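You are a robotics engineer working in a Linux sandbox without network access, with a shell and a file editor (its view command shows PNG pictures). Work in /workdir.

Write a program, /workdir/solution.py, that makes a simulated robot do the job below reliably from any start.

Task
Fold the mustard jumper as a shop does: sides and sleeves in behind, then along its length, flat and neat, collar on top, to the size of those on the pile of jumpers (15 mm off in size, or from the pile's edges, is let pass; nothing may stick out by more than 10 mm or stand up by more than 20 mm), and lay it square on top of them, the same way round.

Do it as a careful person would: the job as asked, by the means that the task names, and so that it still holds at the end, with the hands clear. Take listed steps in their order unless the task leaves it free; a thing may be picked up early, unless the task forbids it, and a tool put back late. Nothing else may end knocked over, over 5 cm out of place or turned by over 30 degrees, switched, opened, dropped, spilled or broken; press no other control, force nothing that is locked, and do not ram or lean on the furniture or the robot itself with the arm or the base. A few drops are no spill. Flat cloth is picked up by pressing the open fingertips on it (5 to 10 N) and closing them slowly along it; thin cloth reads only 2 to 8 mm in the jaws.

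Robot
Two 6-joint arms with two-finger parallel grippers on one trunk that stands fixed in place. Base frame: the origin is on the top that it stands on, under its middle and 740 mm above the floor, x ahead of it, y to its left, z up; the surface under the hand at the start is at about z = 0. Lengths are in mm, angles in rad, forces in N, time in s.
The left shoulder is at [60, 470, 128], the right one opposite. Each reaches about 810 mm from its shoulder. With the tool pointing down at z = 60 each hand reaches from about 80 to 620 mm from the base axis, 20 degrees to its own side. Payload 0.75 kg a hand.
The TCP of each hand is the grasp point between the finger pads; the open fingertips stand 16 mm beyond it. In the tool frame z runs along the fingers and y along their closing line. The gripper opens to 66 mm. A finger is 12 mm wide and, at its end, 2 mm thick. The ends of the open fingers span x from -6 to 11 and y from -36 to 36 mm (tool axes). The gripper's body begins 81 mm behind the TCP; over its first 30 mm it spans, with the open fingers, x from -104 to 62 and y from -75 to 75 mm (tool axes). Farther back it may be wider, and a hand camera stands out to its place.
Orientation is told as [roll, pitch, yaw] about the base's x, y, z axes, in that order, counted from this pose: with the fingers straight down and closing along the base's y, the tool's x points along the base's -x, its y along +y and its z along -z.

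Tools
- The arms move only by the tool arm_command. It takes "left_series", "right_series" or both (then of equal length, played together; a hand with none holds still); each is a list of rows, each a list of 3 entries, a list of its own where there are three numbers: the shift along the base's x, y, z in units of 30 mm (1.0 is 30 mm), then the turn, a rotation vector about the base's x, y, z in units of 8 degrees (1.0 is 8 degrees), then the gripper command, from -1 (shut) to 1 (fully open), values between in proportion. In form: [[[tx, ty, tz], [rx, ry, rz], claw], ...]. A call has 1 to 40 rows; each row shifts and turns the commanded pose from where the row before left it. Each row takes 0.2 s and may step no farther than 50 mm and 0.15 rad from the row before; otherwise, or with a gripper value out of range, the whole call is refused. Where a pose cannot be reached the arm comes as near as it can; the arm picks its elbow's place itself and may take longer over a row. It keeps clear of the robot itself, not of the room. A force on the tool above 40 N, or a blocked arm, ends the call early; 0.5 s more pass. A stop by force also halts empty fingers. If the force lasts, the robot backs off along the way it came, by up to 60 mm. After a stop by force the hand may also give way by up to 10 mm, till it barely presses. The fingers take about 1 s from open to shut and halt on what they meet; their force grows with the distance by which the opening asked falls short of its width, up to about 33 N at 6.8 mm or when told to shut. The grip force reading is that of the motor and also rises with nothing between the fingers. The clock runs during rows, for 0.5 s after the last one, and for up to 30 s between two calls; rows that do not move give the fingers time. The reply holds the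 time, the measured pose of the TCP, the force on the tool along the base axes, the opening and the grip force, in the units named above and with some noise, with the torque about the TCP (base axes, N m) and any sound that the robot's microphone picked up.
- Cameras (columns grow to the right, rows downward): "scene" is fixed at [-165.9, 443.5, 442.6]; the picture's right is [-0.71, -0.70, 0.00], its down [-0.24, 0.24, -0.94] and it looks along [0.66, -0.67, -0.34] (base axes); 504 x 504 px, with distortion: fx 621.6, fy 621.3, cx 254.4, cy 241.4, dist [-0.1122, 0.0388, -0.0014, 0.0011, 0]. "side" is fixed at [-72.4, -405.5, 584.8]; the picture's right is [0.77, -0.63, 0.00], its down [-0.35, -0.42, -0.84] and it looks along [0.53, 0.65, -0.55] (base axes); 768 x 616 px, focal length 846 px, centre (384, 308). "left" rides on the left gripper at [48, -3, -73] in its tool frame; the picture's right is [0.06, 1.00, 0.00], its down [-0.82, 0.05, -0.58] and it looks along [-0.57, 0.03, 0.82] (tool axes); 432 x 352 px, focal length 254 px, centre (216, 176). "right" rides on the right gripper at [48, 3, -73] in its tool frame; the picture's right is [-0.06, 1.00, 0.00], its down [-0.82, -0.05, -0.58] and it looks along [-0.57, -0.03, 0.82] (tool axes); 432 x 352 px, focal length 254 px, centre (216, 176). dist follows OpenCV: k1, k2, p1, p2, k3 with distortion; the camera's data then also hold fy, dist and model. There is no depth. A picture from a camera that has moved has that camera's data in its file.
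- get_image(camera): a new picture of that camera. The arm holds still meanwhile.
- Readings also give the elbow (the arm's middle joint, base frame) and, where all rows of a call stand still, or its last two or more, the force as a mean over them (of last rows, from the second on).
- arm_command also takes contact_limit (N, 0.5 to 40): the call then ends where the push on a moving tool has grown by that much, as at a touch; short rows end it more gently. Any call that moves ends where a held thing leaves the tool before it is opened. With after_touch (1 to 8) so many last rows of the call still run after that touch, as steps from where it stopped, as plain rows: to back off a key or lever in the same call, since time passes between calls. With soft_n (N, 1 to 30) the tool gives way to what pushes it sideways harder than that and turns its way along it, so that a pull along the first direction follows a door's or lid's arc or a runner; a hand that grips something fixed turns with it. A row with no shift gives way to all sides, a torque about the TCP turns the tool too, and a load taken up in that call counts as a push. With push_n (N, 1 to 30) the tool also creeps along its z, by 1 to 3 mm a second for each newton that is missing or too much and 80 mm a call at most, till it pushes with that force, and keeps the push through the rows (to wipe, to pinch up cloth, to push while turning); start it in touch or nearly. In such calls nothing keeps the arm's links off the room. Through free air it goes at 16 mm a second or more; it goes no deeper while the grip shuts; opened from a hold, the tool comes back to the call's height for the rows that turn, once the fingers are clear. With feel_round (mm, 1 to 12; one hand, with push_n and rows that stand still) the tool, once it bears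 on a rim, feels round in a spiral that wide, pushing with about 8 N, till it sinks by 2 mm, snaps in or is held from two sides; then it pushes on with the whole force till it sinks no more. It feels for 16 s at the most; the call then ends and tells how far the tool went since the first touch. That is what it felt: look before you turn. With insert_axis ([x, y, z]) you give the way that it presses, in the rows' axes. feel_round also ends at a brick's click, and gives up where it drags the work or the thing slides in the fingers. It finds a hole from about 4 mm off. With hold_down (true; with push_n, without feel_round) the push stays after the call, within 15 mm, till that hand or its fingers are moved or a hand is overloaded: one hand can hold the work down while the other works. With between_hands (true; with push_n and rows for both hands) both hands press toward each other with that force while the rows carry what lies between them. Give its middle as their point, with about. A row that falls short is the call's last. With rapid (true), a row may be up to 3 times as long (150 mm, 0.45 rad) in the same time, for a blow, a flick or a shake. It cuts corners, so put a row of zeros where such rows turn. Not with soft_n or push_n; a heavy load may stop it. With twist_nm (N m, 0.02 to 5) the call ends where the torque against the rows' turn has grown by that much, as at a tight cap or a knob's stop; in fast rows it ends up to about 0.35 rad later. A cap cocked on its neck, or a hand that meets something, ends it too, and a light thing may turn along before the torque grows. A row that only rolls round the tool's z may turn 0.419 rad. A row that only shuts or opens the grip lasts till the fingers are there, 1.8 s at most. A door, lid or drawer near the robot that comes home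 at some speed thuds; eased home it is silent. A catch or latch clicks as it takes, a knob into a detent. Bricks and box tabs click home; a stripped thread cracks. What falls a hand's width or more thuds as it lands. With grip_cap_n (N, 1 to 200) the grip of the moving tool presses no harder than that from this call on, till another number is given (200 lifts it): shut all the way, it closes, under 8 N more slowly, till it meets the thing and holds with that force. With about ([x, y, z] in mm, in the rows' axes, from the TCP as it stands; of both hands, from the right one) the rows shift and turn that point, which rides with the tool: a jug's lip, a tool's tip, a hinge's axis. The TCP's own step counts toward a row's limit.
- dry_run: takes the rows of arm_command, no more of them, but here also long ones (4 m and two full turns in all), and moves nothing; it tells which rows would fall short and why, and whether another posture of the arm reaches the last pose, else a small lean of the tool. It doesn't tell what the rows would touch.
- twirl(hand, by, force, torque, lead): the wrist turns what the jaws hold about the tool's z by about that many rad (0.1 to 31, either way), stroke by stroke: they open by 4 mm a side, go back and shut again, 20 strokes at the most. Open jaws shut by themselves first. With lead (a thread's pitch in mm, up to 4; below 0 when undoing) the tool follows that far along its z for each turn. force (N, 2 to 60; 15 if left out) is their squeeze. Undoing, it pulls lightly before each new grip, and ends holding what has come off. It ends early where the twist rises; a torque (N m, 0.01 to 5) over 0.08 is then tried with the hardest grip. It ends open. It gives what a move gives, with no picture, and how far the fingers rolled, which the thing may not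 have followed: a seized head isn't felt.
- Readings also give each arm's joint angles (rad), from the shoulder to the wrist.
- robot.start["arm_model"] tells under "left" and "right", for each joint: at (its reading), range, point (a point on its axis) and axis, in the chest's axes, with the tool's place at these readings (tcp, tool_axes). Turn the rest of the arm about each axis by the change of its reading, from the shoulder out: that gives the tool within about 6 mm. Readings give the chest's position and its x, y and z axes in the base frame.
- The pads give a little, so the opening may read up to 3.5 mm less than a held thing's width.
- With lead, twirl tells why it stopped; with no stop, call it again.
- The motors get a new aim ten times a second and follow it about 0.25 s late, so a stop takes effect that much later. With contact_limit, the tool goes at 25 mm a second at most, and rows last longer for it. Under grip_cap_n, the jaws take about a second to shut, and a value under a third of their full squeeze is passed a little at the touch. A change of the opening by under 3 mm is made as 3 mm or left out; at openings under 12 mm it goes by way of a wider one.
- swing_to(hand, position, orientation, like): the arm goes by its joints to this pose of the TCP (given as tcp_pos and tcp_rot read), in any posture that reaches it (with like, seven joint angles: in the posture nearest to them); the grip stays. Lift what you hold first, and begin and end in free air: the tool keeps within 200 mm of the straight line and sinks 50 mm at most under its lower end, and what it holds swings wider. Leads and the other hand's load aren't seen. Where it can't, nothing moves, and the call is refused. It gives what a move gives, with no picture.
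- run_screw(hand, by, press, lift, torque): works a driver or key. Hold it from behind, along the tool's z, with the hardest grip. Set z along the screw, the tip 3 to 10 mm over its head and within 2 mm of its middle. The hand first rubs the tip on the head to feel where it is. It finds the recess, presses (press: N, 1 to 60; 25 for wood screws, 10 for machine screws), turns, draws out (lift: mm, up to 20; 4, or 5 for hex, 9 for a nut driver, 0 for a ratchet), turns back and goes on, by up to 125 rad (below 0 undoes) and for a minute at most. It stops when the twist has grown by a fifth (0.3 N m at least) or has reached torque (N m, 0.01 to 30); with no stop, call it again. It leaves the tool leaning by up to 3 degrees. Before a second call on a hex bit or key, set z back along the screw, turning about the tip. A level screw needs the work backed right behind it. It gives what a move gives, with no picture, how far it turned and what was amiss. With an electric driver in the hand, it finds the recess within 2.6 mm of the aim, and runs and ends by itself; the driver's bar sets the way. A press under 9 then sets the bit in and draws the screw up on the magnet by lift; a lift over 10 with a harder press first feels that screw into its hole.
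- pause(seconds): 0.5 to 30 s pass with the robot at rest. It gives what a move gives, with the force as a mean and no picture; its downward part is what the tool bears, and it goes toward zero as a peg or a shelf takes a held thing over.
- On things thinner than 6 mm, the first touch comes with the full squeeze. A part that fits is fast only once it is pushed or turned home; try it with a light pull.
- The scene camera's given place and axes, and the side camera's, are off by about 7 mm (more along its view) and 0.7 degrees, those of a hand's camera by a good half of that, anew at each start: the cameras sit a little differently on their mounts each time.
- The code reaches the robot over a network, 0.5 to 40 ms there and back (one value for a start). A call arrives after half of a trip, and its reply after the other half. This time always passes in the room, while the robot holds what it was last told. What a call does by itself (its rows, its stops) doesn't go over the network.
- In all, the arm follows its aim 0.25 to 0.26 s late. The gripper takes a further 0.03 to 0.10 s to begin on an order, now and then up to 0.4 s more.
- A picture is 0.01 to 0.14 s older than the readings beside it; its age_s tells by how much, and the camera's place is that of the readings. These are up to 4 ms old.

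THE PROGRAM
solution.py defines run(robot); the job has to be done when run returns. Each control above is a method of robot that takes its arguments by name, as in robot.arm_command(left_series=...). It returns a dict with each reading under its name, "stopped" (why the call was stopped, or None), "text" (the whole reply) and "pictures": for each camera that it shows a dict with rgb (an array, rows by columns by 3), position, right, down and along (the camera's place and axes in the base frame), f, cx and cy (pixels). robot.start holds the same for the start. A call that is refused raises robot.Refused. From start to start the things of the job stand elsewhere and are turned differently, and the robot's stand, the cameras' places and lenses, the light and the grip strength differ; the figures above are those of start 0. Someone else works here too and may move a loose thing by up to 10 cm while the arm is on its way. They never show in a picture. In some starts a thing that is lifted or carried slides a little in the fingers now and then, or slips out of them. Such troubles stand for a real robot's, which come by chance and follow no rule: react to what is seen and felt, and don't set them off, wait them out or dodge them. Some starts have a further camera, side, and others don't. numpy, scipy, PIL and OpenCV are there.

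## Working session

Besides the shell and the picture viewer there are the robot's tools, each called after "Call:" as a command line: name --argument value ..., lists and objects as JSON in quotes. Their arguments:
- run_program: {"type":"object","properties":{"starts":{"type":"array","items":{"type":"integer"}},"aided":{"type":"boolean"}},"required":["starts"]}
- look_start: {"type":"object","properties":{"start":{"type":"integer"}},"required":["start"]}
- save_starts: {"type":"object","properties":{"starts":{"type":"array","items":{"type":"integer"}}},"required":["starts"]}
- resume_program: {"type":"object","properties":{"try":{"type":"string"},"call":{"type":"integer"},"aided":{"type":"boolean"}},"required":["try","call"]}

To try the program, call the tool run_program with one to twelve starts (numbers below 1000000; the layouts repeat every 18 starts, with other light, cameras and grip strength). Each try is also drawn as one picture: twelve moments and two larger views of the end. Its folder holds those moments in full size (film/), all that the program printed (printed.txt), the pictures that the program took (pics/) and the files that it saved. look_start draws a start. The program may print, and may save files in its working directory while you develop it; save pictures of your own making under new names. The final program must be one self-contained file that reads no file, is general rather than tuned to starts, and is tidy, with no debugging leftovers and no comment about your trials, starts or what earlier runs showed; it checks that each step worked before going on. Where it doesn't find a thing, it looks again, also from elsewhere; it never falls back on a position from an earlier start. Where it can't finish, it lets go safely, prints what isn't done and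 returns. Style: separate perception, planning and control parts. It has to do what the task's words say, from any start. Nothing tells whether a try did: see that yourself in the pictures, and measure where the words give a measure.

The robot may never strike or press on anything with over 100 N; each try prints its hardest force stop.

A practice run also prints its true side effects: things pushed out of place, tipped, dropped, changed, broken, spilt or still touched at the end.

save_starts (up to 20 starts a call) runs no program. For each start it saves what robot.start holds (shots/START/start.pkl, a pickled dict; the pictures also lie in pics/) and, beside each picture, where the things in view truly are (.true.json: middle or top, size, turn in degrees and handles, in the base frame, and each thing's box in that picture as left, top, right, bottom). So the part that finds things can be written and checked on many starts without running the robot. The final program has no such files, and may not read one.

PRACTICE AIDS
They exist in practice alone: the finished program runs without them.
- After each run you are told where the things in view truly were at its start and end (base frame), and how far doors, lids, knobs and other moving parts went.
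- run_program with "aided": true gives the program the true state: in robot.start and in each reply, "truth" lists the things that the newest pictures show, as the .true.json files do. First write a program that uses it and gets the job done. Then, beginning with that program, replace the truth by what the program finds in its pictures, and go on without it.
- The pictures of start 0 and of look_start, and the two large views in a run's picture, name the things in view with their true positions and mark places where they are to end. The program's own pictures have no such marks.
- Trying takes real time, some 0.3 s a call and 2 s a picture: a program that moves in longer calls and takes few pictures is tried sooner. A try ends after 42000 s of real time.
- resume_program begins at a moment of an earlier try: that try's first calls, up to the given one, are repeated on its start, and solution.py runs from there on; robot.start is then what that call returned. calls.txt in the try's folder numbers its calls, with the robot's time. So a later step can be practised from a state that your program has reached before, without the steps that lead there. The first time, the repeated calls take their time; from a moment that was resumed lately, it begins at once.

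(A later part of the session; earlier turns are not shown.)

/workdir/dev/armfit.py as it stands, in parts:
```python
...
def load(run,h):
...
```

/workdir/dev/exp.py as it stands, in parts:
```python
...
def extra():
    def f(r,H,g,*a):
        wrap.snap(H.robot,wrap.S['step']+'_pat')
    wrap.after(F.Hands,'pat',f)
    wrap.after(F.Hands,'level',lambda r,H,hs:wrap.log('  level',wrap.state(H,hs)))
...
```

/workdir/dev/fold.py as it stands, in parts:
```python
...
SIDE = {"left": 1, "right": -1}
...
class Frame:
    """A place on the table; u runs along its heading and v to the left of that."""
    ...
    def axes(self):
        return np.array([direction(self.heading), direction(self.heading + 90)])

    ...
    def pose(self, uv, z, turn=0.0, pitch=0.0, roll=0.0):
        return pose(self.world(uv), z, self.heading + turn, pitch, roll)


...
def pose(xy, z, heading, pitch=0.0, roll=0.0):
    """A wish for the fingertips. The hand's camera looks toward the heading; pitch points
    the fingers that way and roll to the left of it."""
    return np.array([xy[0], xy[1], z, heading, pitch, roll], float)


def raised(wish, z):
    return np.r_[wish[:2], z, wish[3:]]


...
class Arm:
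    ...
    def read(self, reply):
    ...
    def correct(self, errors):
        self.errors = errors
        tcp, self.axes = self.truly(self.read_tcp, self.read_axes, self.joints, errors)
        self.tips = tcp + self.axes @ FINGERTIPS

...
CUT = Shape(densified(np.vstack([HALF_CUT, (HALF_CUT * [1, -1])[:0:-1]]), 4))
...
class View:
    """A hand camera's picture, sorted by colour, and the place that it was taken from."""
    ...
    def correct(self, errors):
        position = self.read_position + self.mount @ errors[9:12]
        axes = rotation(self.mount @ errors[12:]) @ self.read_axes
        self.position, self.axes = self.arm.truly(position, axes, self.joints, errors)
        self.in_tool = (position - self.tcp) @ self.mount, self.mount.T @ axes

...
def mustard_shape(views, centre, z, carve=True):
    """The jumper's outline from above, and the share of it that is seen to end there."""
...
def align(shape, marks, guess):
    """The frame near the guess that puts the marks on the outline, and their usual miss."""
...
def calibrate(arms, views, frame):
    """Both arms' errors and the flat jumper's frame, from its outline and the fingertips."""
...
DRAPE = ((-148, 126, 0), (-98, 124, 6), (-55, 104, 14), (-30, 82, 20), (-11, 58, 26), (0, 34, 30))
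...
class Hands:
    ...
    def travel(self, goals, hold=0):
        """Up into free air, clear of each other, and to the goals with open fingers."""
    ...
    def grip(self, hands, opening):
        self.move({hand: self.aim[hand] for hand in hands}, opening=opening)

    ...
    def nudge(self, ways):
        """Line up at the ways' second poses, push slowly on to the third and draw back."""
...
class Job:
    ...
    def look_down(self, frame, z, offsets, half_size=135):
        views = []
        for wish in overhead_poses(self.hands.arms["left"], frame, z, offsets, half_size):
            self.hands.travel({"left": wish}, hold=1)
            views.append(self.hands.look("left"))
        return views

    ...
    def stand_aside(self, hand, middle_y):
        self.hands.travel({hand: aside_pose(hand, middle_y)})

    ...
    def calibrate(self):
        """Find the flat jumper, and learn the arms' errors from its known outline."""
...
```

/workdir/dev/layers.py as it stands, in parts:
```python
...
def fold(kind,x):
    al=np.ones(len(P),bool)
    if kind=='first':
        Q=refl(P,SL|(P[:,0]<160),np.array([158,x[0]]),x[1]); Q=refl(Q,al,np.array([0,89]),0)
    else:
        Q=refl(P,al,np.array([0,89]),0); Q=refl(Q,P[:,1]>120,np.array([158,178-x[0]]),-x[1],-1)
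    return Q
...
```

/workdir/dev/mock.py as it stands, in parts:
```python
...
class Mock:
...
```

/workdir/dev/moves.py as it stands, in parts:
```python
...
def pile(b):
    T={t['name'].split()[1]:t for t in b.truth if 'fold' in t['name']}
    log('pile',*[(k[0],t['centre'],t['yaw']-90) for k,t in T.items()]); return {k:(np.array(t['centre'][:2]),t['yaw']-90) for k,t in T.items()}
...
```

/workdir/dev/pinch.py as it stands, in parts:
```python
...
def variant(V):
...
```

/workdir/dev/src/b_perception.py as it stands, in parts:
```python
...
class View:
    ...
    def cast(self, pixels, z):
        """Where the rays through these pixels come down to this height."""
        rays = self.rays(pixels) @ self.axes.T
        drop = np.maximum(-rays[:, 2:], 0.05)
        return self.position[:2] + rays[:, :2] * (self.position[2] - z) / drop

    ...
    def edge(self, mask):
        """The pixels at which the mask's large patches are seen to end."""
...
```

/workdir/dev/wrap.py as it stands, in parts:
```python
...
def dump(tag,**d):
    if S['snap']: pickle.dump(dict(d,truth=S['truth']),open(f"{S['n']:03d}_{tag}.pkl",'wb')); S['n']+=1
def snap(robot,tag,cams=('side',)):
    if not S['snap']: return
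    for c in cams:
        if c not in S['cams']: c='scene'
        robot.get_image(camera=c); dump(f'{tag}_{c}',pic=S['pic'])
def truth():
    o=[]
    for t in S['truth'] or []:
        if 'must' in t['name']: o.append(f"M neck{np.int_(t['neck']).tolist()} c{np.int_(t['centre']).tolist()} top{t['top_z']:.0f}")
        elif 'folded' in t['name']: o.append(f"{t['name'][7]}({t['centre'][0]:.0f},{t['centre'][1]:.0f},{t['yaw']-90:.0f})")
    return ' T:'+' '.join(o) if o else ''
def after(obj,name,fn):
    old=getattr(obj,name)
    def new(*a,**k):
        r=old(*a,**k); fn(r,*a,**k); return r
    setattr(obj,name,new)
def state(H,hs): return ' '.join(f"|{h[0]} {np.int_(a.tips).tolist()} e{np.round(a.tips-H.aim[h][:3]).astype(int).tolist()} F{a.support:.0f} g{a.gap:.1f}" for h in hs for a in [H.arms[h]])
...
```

```bash
cd /workdir/dev; cat > shift.py <<'E'
"""Experiment: release variants, and pushing the laid packet back by its fold."""
import numpy as np, fold as F, wrap, exp
from dataclasses import replace
ORDER=[219,224,225,223,227,228,218,226,230,231,232,233]
RELEASE=[(60,38,26,14),(52,42,16,26)]
def local():
    T={t['name'].split()[-2]:t for t in wrap.S['truth'] or []}
    if 'blue' in T: wrap.S['blue']=F.Frame(*T['blue']['centre'][:2],T['blue']['yaw']-90)
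    if 'mustard' not in T or 'blue' not in wrap.S: return ''
    t,f=T['mustard'],wrap.S['blue']; I=lambda a:np.int_(np.round(a)).tolist(); c=f.local(np.array(t['own_corners'])[:,:2])
    return f"n{I(f.local(t['neck'][:2]))} c{I(f.local(t['centre'][:2]))} cuffs{I(c[:2,0])} sh{I(c[2:,0])} top{t['top_z']:.0f} b{wrap.fr(f)}"
def measure(J,tag):
    below=J.pile.frame; J.stand_aside('right',100); v,=J.look_down(below,J.pile.height+315,(0,))
    P=below.local(v.cast(v.edge(v.mustard),J.pile.height)); P=P[np.abs(P).max(1)<140]
    cut=lambda k,u:(lambda c:[int(c.min()),int(c.max())] if len(c) else [])(P[np.abs(P[:,k]-u)<6,1-k])
    wrap.log('  MEASURE',tag,'along',*[cut(1,u) for u in(-60,-30,0,30,60)],'across',*[cut(0,u) for u in(-55,0,55)],local())
    wrap.dump('m_'+tag,pic=wrap.S['pic']); wrap.snap(J.hands.robot,'m_'+tag)
    return np.median(P[(P[:,0]>50)&(np.abs(P[:,1])<65),0])
def push(J,kind,far,end):
    f,H,z=J.pile.frame,J.hands,J.pile_top+12
    course=((far+26,0),(far+16,0),(end,0),(end+16,3),(far+26,25))
    if kind=='A': ways={h:[f.pose((u,s*42),z+l,-s*90,F.SPLAY+s*6,-s*18) for u,l in course] for h,s in F.SIDE.items()}
    else: ways={'left':[f.pose((u+4,0),z+l,0,-14) for u,l in course]}
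    wrap.log('  PUSH',kind,round(far),round(end))
    H.travel({h:F.raised(w[0],z+F.HOVER) for h,w in ways.items()})
    if kind=='A': H.grip(ways,12)
    H.nudge(ways)
def run(robot,snaps=True):
    k=ORDER.index(wrap.variant()) if wrap.variant() in ORDER else wrap.variant(); opening,z,du,dz=RELEASE[k%2]
    if not wrap.S.get('shift'):
        wrap.S['shift']=1; exp.extra(); F.FOLD_OVERHANG={'left':38,'right':33}; F.DRAPE=F.DRAPE[:-1]+((0,z,30),); old=F.transfer
        F.transfer=lambda *a:replace(old(*a),withdraw=(*du*a[2].axes[0],dz),release=opening)
        def note(H,tag): wrap.snap(H.robot,tag,('side','left')); wrap.log('  REL',tag,local(),wrap.state(H,F.HANDS))
        wrap.after(F,'far_end',lambda *a:local())
        wrap.after(F.Hands,'level',lambda r,H,*a:wrap.S['step']=='lay' and note(H,'held'))
        wrap.after(F.Hands,'level',lambda r,H,*a:wrap.S['step']=='length' and wrap.snap(H.robot,'length_held'))
        wrap.after(F.Hands,'grip',lambda r,H,h,o:wrap.S['step']=='lay' and o and note(H,'open'))
        wrap.after(F.Hands,'let_go',lambda r,H,*a:wrap.S['step']=='lay' and note(H,'away'))
        wrap.after(F.Hands,'move',lambda r,H,w,step=45,**k:step==8 and note(H,'pushed'))
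        def square(J):
            far=measure(J,'0')
            for i,kind in enumerate(('AB','BA')[k//2%2]):
                push(J,kind,far,min(87-10,far-20)); far=measure(J,str(i+1))
        F.Job.square_up=square
    return wrap.run(robot,until='return',snaps=snaps)
if __name__=='__main__':
    import os,sys,mock
    for n in map(int,sys.argv[1:]):
        os.makedirs(f'/tmp/mock/start{n}',exist_ok=True); os.chdir(f'/tmp/mock/start{n}'); open('log.txt','w'); m=mock.Mock(n); run(m,False)
        L=open('log.txt').read(); print(L[L.index('== lay'):])
        for k,v in m.worst.items(): print('    ',*k,*v)
E
OMP_NUM_THREADS=1 timeout 500 python shift.py 3 9 2>&1 | cut -c1-200
```

```text
== lay call 200 t 240 real 24
  top (346,161,-23.9) 171x166 h65 
  far 87.5 of 85.5
  far 85.1 of 85.5
  packet (290,-152,-3.6) 200x145 h0 
  across [-72, 73] [-74, 74] [-65, 71] along [-100, 52] [-100, 102] [-101, 101] [-101, 101] [-100, 102]
  press |l [211, -92, 2] e[0, 0, 5] F7 g60.0 |r [203, -200, 2] e[0, 0, 6] F9 g60.0
  hold |l [211, -92, 2] e[0, 0, 5] F7 g4.0
  hold |r [203, -200, 2] e[0, 0, 6] F9 g4.0
  hold |l [413, 189, 117] e[0, 0, 0] F0 g4.0 |r [372, 91, 117] e[0, 0, 0] F0 g4.0
  level |l [413, 189, 109] e[0, 0, 0] F0 g4.0 |r [372, 91, 109] e[0, 0, 0] F0 g4.0
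  REL held  |l [413, 189, 109] e[0, 0, 0] F0 g4.0 |r [372, 91, 109] e[0, 0, 0] F0 g4.0
  REL open  |l [413, 189, 109] e[0, 0, 0] F0 g52.0 |r [372, 91, 109] e[0, 0, 0] F0 g52.0
  REL away  |l [427, 182, 174] e[0, 0, 0] F0 g52.0 |r [387, 84, 174] e[0, 0, 0] F0 g52.0
== pat call 226 t 272 real 27
  press |l [409, 193, 87] e[0, 0, 5] F7 g66.0 |r [365, 92, 86] e[0, 0, 10] F15 g66.0
  press |l [359, 215, 87] e[0, 0, 6] F9 g66.0 |r [315, 114, 86] e[0, 0, 10] F15 g66.0
== square call 246 t 290 real 27
  MEASURE 0 along [-125, 85] [-125, 85] [-126, 85] [85, 86] [85, 85] across [-89, 79] [-88, 78] [-86, 78] 
  PUSH B 85 65
  level |l [442, 118, 79] e[0, 0, 0] F0 g66.0
  REL pushed  |l [409, 133, 87] e[0, 0, 8] F12 g66.0 |r [289, -260, 260] e[0, 0, 0] F0 g66.0
   slid |l [409, 133, 87] e[0, 0, 8] F12 g66.0
   slid |l [451, 114, 104] e[0, 0, 0] F0 g66.0
  MEASURE 1 along [-139, 70] [-139, 69] [-139, 70] [69, 70] [70, 71] across [-88, 79] [-87, 79] [-85, 77] 
  PUSH A 70 50
  level |l [442, 164, 79] e[0, 0, 0] F0 g12.0 |r [408, 87, 79] e[0, 0, 0] F0 g12.0
  REL pushed  |l [409, 179, 87] e[0, 0, 8] F12 g12.0 |r [375, 102, 86] e[0, 0, 7] F10 g12.0
   slid |l [409, 179, 87] e[0, 0, 8] F12 g12.0 |r [375, 102, 86] e[0, 0, 7] F10 g12.0
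   slid |l [451, 160, 104] e[0, 0, 0] F0 g12.0 |r [417, 83, 104] e[0, 0, 0] F0 g12.0
  MEASURE 2 along [-139, 70] [-139, 69] [-139, 70] [70, 70] [70, 71] across [-88, 79] [-87, 79] [-85, 78] 
END [] t 329 real 29 

     length pole 17 right [116. -36. 145.]
     turn pole 15 right [151. -14.  72.]
     lay clash 3 [394. 198. 138.] [354. 100. 139.]
     lay pole 1 right [166.  64. 294.]
     square clash 8 [409. 180.  88.] [375. 102.  88.]
== lay call 203 t 235 real 23
  top (305,156,-12.2) 171x166 h66 
  far 87.4 of 85.3
  far 84.6 of 85.3
  packet (290,-152,-3.6) 201x144 h0 
  across [-72, 73] [-74, 72] [-64, 71] along [-100, 52] [-101, 100] [-101, 101] [-102, 102] [-100, 103]
  press |l [211, -92, 2] e[0, 0, 5] F7 g60.0 |r [202, -200, 1] e[0, 0, 5] F8 g60.0
  hold |l [211, -92, 2] e[0, 0, 5] F7 g4.0
  hold |r [202, -200, 1] e[0, 0, 5] F8 g4.0
  hold |l [364, 196, 118] e[0, 0, 0] F0 g4.0 |r [343, 92, 118] e[0, 0, 0] F0 g4.0
  level |l [363, 197, 110] e[0, 0, 0] F0 g4.0 |r [343, 92, 110] e[0, 0, 0] F0 g4.0
  REL held  |l [363, 197, 110] e[0, 0, 0] F0 g4.0 |r [343, 92, 110] e[0, 0, 0] F0 g4.0
  REL open  |l [363, 197, 110] e[0, 0, 0] F0 g52.0 |r [343, 92, 110] e[0, 0, 0] F0 g52.0
  REL away  |l [379, 193, 175] e[0, 0, 0] F0 g52.0 |r [359, 89, 175] e[0, 0, 0] F0 g52.0
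== pat call 229 t 267 real 26
  press |l [360, 199, 87] e[0, 0, 7] F10 g66.0 |r [336, 92, 86] e[0, 0, 9] F13 g66.0
  press |l [306, 211, 88] e[0, 0, 4] F6 g66.0 |r [283, 103, 86] e[0, 0, 9] F13 g66.0
== square call 251 t 286 real 26
  MEASURE 0 along [-125, 84] [-125, 85] [-125, 85] [84, 85] [84, 85] across [-87, 79] [-86, 78] [-85, 78] 
  PUSH B 84 64
  level |l [406, 133, 80] e[0, 0, 0] F0 g66.0
  REL pushed  |l [371, 141, 87] e[0, 0, 7] F11 g66.0 |r [289, -260, 260] e[0, 0, 0] F0 g66.0
   slid |l [371, 141, 87] e[0, 0, 7] F11 g66.0
   slid |l [416, 131, 105] e[0, 0, 0] F0 g66.0
  MEASURE 1 along [-139, 69] [-139, 70] [-139, 70] [69, 70] [69, 70] across [-87, 79] [-85, 78] [-85, 78] 
  PUSH A 70 50
  level |l [397, 178, 80] e[0, 0, 0] F0 g12.0 |r [379, 96, 80] e[0, 0, 0] F0 g12.0
  REL pushed  |l [362, 186, 87] e[0, 0, 7] F11 g12.0 |r [344, 103, 86] e[0, 0, 6] F9 g12.0
   slid |l [362, 186, 87] e[0, 0, 7] F11 g12.0 |r [344, 103, 86] e[0, 0, 6] F9 g12.0
   slid |l [407, 176, 105] e[0, 0, 0] F0 g12.0 |r [389, 94, 105] e[0, 0, 0] F0 g12.0
  MEASURE 2 along [-139, 69] [-139, 70] [-139, 70] [69, 70] [69, 70] across [-86, 79] [-85, 78] [-85, 78] 
END [] t 325 real 28 

     length pole 15 right [117. -39.  56.]
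     turn pole 14 right [151. -16.  52.]
     lay clash 2 [344. 201. 139.] [324.  96. 140.]
     square clash 8 [362. 187.  88.] [345. 103.  88.]
```

```bash
cd /workdir/dev; sed -i 's/(u,s\*42),z+l,-s\*90,F.SPLAY+s\*6/(u,s*48),z+l,-s*90,F.SPLAY/' shift.py; cat > caltest2.py <<'E'
import pickle,glob,numpy as np,sys
import fold as F
np.set_printoptions(precision=1,suppress=True,linewidth=200)
old=F.View.edge; LIM=[9]
def edge(v,m):
    p=old(v,m); return p[np.linalg.norm(v.cast(p,2)-v.position[:2],axis=1)<LIM[0]*v.position[2]]
F.View.edge=edge; R={}
for run in sorted(glob.glob(f'../runs/{sys.argv[1]}_start*')):
    arms={}; views=[]; truth=None
    for f in sorted(glob.glob(run+'/*_cal_*.pkl')):
        d=pickle.load(open(f,'rb')); a=pickle.loads(d['arm']); v=F.View(d['raw'],a); v.arm=arms.setdefault(a.hand,a); views.append(v)
        for t in d['truth'] or []:
            if 'must' in t['name']: truth=t
    shape,_=F.mustard_shape(views[:2],np.array([350,-40.]),2,carve=False)
    fr0,_=F.align(shape,F.CUT.points,F.Frame(*(shape.centroid-F.CUT.centroid),0))
    held=[pickle.loads(pickle.load(open(glob.glob(run+f'/*_p2_{h}.pkl')[0],'rb'))['arm']) for h in F.HANDS]; t0=[a.tips for a in held]
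    for LIM[0] in map(float,sys.argv[2:]):
        for v in views: v.correct(np.zeros(15))
        e,fr=F.calibrate(arms,views,fr0)
        for a in held: a.correct(e[a.hand])
        r=np.r_[fr.origin-truth['neck'][:2],held[0].tips-t0[0],held[1].tips-t0[1]]; R.setdefault(LIM[0],[]).append(r)
for k,r in R.items(): print(k,np.mean(r,0),np.std(r,0))
E
(OMP_NUM_THREADS=1 timeout 200 python caltest2.py 057 99 > /tmp/a.txt 2>&1 &) ; (OMP_NUM_THREADS=1 timeout 200 python caltest2.py 057 1.6 > /tmp/b.txt 2>&1 &); cat > ../solution.py <<'E'
import sys; sys.path.insert(0,'/workdir/dev')
import shift
def run(robot): shift.run(robot)
E
grep -n "s\*48" shift.py; python -c "import shift"
```

```text
22:    if kind=='A': ways={h:[f.pose((u,s*48),z+l,-s*90,F.SPLAY,-s*18) for u,l in course] for h,s in F.SIDE.items()}
```

Call:
run_program --starts '[219,224,225,223,227,228,218,226,230,231,232,233]' --aided true

```text
start 219: the program ran to its end; ended at 417 s after 344 calls; force stops 0; side effects: fj pile was pushed out of place; picture: runs/059_start219/film.png
truly, at the start (base frame, mm): mustard jumper middle [367.0, 0.0, 2.0], its own corners (two of the hem, then the upper outer ends) [[468.0, 353.0, 6.0], [468.0, -353.0, 6.0], [225.0, -164.0, 1.0], [225.0, 164.0, 1.0]], the middle of its top edge [184.0, 0.0, 2.0], 100% lying open
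truly, at the end (base frame, mm): mustard jumper middle [350.0, 169.0, 93.0], its own corners (two of the hem, then the upper outer ends) [[397.0, 180.0, 86.0], [380.0, 122.0, 99.0], [316.0, 209.0, 84.0], [295.0, 169.0, 89.0]], the middle of its top edge [254.0, 209.0, 95.0], 21% lying open; folded blue jumper middle [321.0, 186.0, 64.0], turned 68.0 degrees; folded red jumper middle [351.0, 176.0, 38.0], turned 68.0 degrees; folded green jumper middle [356.0, 169.0, 13.0], turned 66.0 degrees

start 224: the program ran to its end; ended at 410 s after 346 calls; force stops 0; side effects: fj pile was pushed out of place; picture: runs/059_start224/film.png
truly, at the start (base frame, mm): mustard jumper middle [305.0, -62.0, 2.0], its own corners (two of the hem, then the upper outer ends) [[368.0, 300.0, 6.0], [443.0, -403.0, 6.0], [182.0, -241.0, 1.0], [147.0, 86.0, 1.0]], the middle of its top edge [123.0, -82.0, 2.0], 100% lying open; folded green jumper middle [331.0, 524.0, 13.0], turned 79.0 degrees
truly, at the end (base frame, mm): mustard jumper middle [329.0, 160.0, 94.0], its own corners (two of the hem, then the upper outer ends) [[378.0, 186.0, 85.0], [357.0, 104.0, 93.0], [281.0, 214.0, 83.0], [272.0, 147.0, 89.0]], the middle of its top edge [232.0, 190.0, 93.0], 21% lying open; folded blue jumper middle [300.0, 168.0, 64.0], turned 75.0 degrees; folded red jumper middle [304.0, 164.0, 38.0], turned 79.0 degrees; folded green jumper middle [310.0, 157.0, 13.0], turned 77.0 degrees

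start 225: the program ran to its end; ended at 449 s after 383 calls; force stops 1, the hardest at 47 N; side effects: fj pile was pushed out of place; picture: runs/059_start225/film.png
truly, at the start (base frame, mm): mustard jumper middle [317.0, 0.0, 2.0], its own corners (two of the hem, then the upper outer ends) [[418.0, 353.0, 6.0], [418.0, -353.0, 6.0], [175.0, -164.0, 1.0], [175.0, 164.0, 1.0]], the middle of its top edge [134.0, 0.0, 2.0], 100% lying open; folded blue jumper middle [299.0, 556.0, 64.0], turned 97.0 degrees
truly, at the end (base frame, mm): mustard jumper middle [307.0, 158.0, 92.0], its own corners (two of the hem, then the upper outer ends) [[374.0, 203.0, 93.0], [335.0, 122.0, 84.0], [245.0, 170.0, 88.0], [226.0, 133.0, 87.0]], the middle of its top edge [196.0, 188.0, 78.0], 23% lying open; folded blue jumper middle [278.0, 158.0, 64.0], turned 82.0 degrees; folded red jumper middle [271.0, 158.0, 38.0], turned 83.0 degrees; folded green jumper middle [278.0, 152.0, 13.0], turned 80.0 degrees

start 223: the program ran to its end; ended at 394 s after 324 calls; force stops 0; side effects: fj pile was pushed out of place; picture: runs/059_start223/film.png
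truly, at the start (base frame, mm): mustard jumper middle [406.0, -65.0, 2.0], its own corners (two of the hem, then the upper outer ends) [[511.0, 287.0, 6.0], [503.0, -419.0, 6.0], [263.0, -228.0, 1.0], [266.0, 101.0, 1.0]], the middle of its top edge [223.0, -63.0, 2.0], 100% lying open; folded blue jumper middle [449.0, 564.0, 64.0], turned 107.0 degrees; folded red jumper middle [446.0, 550.0, 38.0], turned 108.0 degrees; folded green jumper middle [453.0, 546.0, 13.0], turned 105.0 degrees
truly, at the end (base frame, mm): mustard jumper middle [361.0, 164.0, 93.0], its own corners (two of the hem, then the upper outer ends) [[414.0, 172.0, 89.0], [376.0, 105.0, 84.0], [342.0, 202.0, 93.0], [300.0, 179.0, 88.0]], the middle of its top edge [266.0, 209.0, 87.0], 21% lying open; folded blue jumper middle [336.0, 178.0, 64.0], turned 64.0 degrees; folded red jumper middle [346.0, 172.0, 38.0], turned 68.0 degrees; folded green jumper middle [351.0, 164.0, 13.0], turned 66.0 degrees

start 227: the program ran to its end; ended at 408 s after 333 calls; force stops 0; side effects: fj pile was pushed out of place; picture: runs/059_start227/film.png
truly, at the start (base frame, mm): mustard jumper middle [402.0, -8.0, 2.0], its own corners (two of the hem, then the upper outer ends) [[506.0, 344.0, 6.0], [500.0, -362.0, 6.0], [259.0, -171.0, 1.0], [262.0, 157.0, 1.0]], the middle of its top edge [219.0, -6.0, 2.0], 100% lying open
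truly, at the end (base frame, mm): mustard jumper middle [272.0, -141.0, 15.0], its own corners (two of the hem, then the upper outer ends) [[255.0, -110.0, 25.0], [242.0, -160.0, 26.0], [320.0, -128.0, 11.0], [317.0, -168.0, 6.0]], the middle of its top edge [353.0, -152.0, 2.0], 22% lying open; folded blue jumper middle [357.0, 173.0, 64.0], turned 68.0 degrees; folded red jumper middle [356.0, 176.0, 38.0], turned 70.0 degrees; folded green jumper middle [361.0, 169.0, 13.0], turned 67.0 degrees

start 228: the program ran to its end; ended at 402 s after 345 calls; force stops 0; side effects: fj pile was pushed out of place; picture: runs/059_start228/film.png
truly, at the start (base frame, mm): mustard jumper middle [267.0, 50.0, 2.0], its own corners (two of the hem, then the upper outer ends) [[368.0, 403.0, 6.0], [368.0, -303.0, 6.0], [125.0, -114.0, 1.0], [125.0, 214.0, 1.0]], the middle of its top edge [84.0, 50.0, 2.0], 100% lying open
truly, at the end (base frame, mm): mustard jumper middle [316.0, 155.0, 93.0], its own corners (two of the hem, then the upper outer ends) [[378.0, 173.0, 94.0], [353.0, 107.0, 96.0], [262.0, 199.0, 88.0], [256.0, 154.0, 83.0]], the middle of its top edge [209.0, 180.0, 78.0], 22% lying open; folded blue jumper middle [290.0, 167.0, 64.0], turned 76.0 degrees; folded red jumper middle [293.0, 165.0, 38.0], turned 78.0 degrees; folded green jumper middle [298.0, 158.0, 13.0], turned 76.0 degrees

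start 218: the program ran to its end; ended at 414 s after 340 calls; force stops 0; side effects: fj pile was pushed out of place; picture: runs/059_start218/film.png
truly, at the start (base frame, mm): mustard jumper middle [277.0, -64.0, 2.0], its own corners (two of the hem, then the upper outer ends) [[372.0, 291.0, 6.0], [384.0, -415.0, 6.0], [138.0, -231.0, 1.0], [133.0, 98.0, 1.0]], the middle of its top edge [94.0, -67.0, 2.0], 100% lying open
truly, at the end (base frame, mm): mustard jumper middle [322.0, 168.0, 92.0], its own corners (two of the hem, then the upper outer ends) [[375.0, 188.0, 88.0], [355.0, 116.0, 84.0], [279.0, 213.0, 83.0], [273.0, 154.0, 85.0]], the middle of its top edge [219.0, 196.0, 93.0], 22% lying open; folded blue jumper middle [293.0, 180.0, 64.0], turned 72.0 degrees; folded red jumper middle [309.0, 175.0, 38.0], turned 73.0 degrees; folded green jumper middle [315.0, 168.0, 13.0], turned 71.0 degrees

start 226: the program ran to its end; ended at 407 s after 345 calls; force stops 0; side effects: fj pile was pushed out of place; picture: runs/059_start226/film.png
truly, at the start (base frame, mm): mustard jumper middle [377.0, -44.0, 2.0], its own corners (two of the hem, then the upper outer ends) [[494.0, 304.0, 6.0], [462.0, -402.0, 6.0], [228.0, -202.0, 1.0], [243.0, 126.0, 1.0]], the middle of its top edge [194.0, -36.0, 2.0], 100% lying open; folded blue jumper middle [329.0, 533.0, 64.0], turned 74.0 degrees; folded red jumper middle [324.0, 535.0, 38.0], turned 75.0 degrees; folded green jumper middle [329.0, 528.0, 13.0], turned 73.0 degrees
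truly, at the end (base frame, mm): mustard jumper middle [328.0, 157.0, 93.0], its own corners (two of the hem, then the upper outer ends) [[376.0, 162.0, 99.0], [342.0, 124.0, 88.0], [279.0, 206.0, 82.0], [280.0, 144.0, 85.0]], the middle of its top edge [237.0, 188.0, 84.0], 21% lying open; folded blue jumper middle [299.0, 165.0, 64.0], turned 76.0 degrees; folded red jumper middle [293.0, 166.0, 38.0], turned 77.0 degrees; folded green jumper middle [299.0, 160.0, 13.0], turned 75.0 degrees

start 230: the program ran to its end; ended at 416 s after 353 calls; force stops 0; side effects: fj pile was pushed out of place; picture: runs/059_start230/film.png
truly, at the start (base frame, mm): mustard jumper middle [342.0, -170.0, 2.0], its own corners (two of the hem, then the upper outer ends) [[507.0, 158.0, 6.0], [375.0, -536.0, 6.0], [172.0, -305.0, 1.0], [234.0, 18.0, 1.0]], the middle of its top edge [162.0, -136.0, 2.0], 100% lying open; folded blue jumper middle [394.0, 413.0, 64.0], turned 95.0 degrees
truly, at the end (base frame, mm): mustard jumper middle [348.0, 156.0, 93.0], its own corners (two of the hem, then the upper outer ends) [[396.0, 146.0, 100.0], [361.0, 96.0, 85.0], [307.0, 191.0, 92.0], [301.0, 162.0, 87.0]], the middle of its top edge [255.0, 200.0, 92.0], 20% lying open; folded blue jumper middle [318.0, 173.0, 64.0], turned 69.0 degrees; folded red jumper middle [333.0, 170.0, 38.0], turned 69.0 degrees; folded green jumper middle [338.0, 162.0, 13.0], turned 66.0 degrees

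start 231: the program ran to its end; ended at 391 s after 323 calls; force stops 0; side effects: fj pile was pushed out of place; picture: runs/059_start231/film.png
truly, at the start (base frame, mm): mustard jumper middle [320.0, -56.0, 2.0], its own corners (two of the hem, then the upper outer ends) [[413.0, 299.0, 6.0], [429.0, -407.0, 6.0], [182.0, -223.0, 1.0], [175.0, 105.0, 1.0]], the middle of its top edge [137.0, -60.0, 2.0], 100% lying open
truly, at the end (base frame, mm): mustard jumper middle [327.0, 147.0, 94.0], its own corners (two of the hem, then the upper outer ends) [[377.0, 165.0, 85.0], [352.0, 106.0, 83.0], [285.0, 191.0, 88.0], [272.0, 153.0, 85.0]], the middle of its top edge [234.0, 173.0, 95.0], 20% lying open; folded blue jumper middle [298.0, 155.0, 64.0], turned 76.0 degrees; folded red jumper middle [298.0, 155.0, 38.0], turned 77.0 degrees; folded green jumper middle [303.0, 148.0, 13.0], turned 75.0 degrees

start 232: the program ran to its end; ended at 407 s after 337 calls; force stops 0; side effects: fj pile was pushed out of place; picture: runs/059_start232/film.png
truly, at the start (base frame, mm): mustard jumper middle [441.0, 10.0, 2.0], its own corners (two of the hem, then the upper outer ends) [[536.0, 365.0, 6.0], [548.0, -341.0, 6.0], [302.0, -157.0, 1.0], [297.0, 172.0, 1.0]], the middle of its top edge [258.0, 7.0, 2.0], 100% lying open
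truly, at the end (base frame, mm): mustard jumper middle [331.0, 164.0, 93.0], its own corners (two of the hem, then the upper outer ends) [[376.0, 190.0, 84.0], [369.0, 129.0, 99.0], [282.0, 210.0, 89.0], [283.0, 167.0, 86.0]], the middle of its top edge [235.0, 196.0, 99.0], 20% lying open; folded blue jumper middle [294.0, 169.0, 64.0], turned 74.0 degrees; folded red jumper middle [306.0, 167.0, 38.0], turned 74.0 degrees; folded green jumper middle [312.0, 160.0, 13.0], turned 72.0 degrees

start 233: the program ran to its end; ended at 408 s after 335 calls; force stops 0; side effects: fj pile was pushed out of place; picture: runs/059_start233/film.png
truly, at the start (base frame, mm): mustard jumper middle [392.0, -6.0, 2.0], its own corners (two of the hem, then the upper outer ends) [[503.0, 344.0, 6.0], [483.0, -362.0, 6.0], [246.0, -166.0, 1.0], [255.0, 162.0, 1.0]], the middle of its top edge [209.0, -1.0, 2.0], 100% lying open
truly, at the end (base frame, mm): mustard jumper middle [374.0, 148.0, 95.0], its own corners (two of the hem, then the upper outer ends) [[432.0, 173.0, 85.0], [397.0, 103.0, 96.0], [330.0, 203.0, 84.0], [326.0, 157.0, 91.0]], the middle of its top edge [285.0, 189.0, 82.0], 20% lying open; folded blue jumper middle [355.0, 159.0, 64.0], turned 66.0 degrees; folded red jumper middle [354.0, 162.0, 38.0], turned 67.0 degrees; folded green jumper middle [358.0, 155.0, 13.0], turned 64.0 degrees
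```

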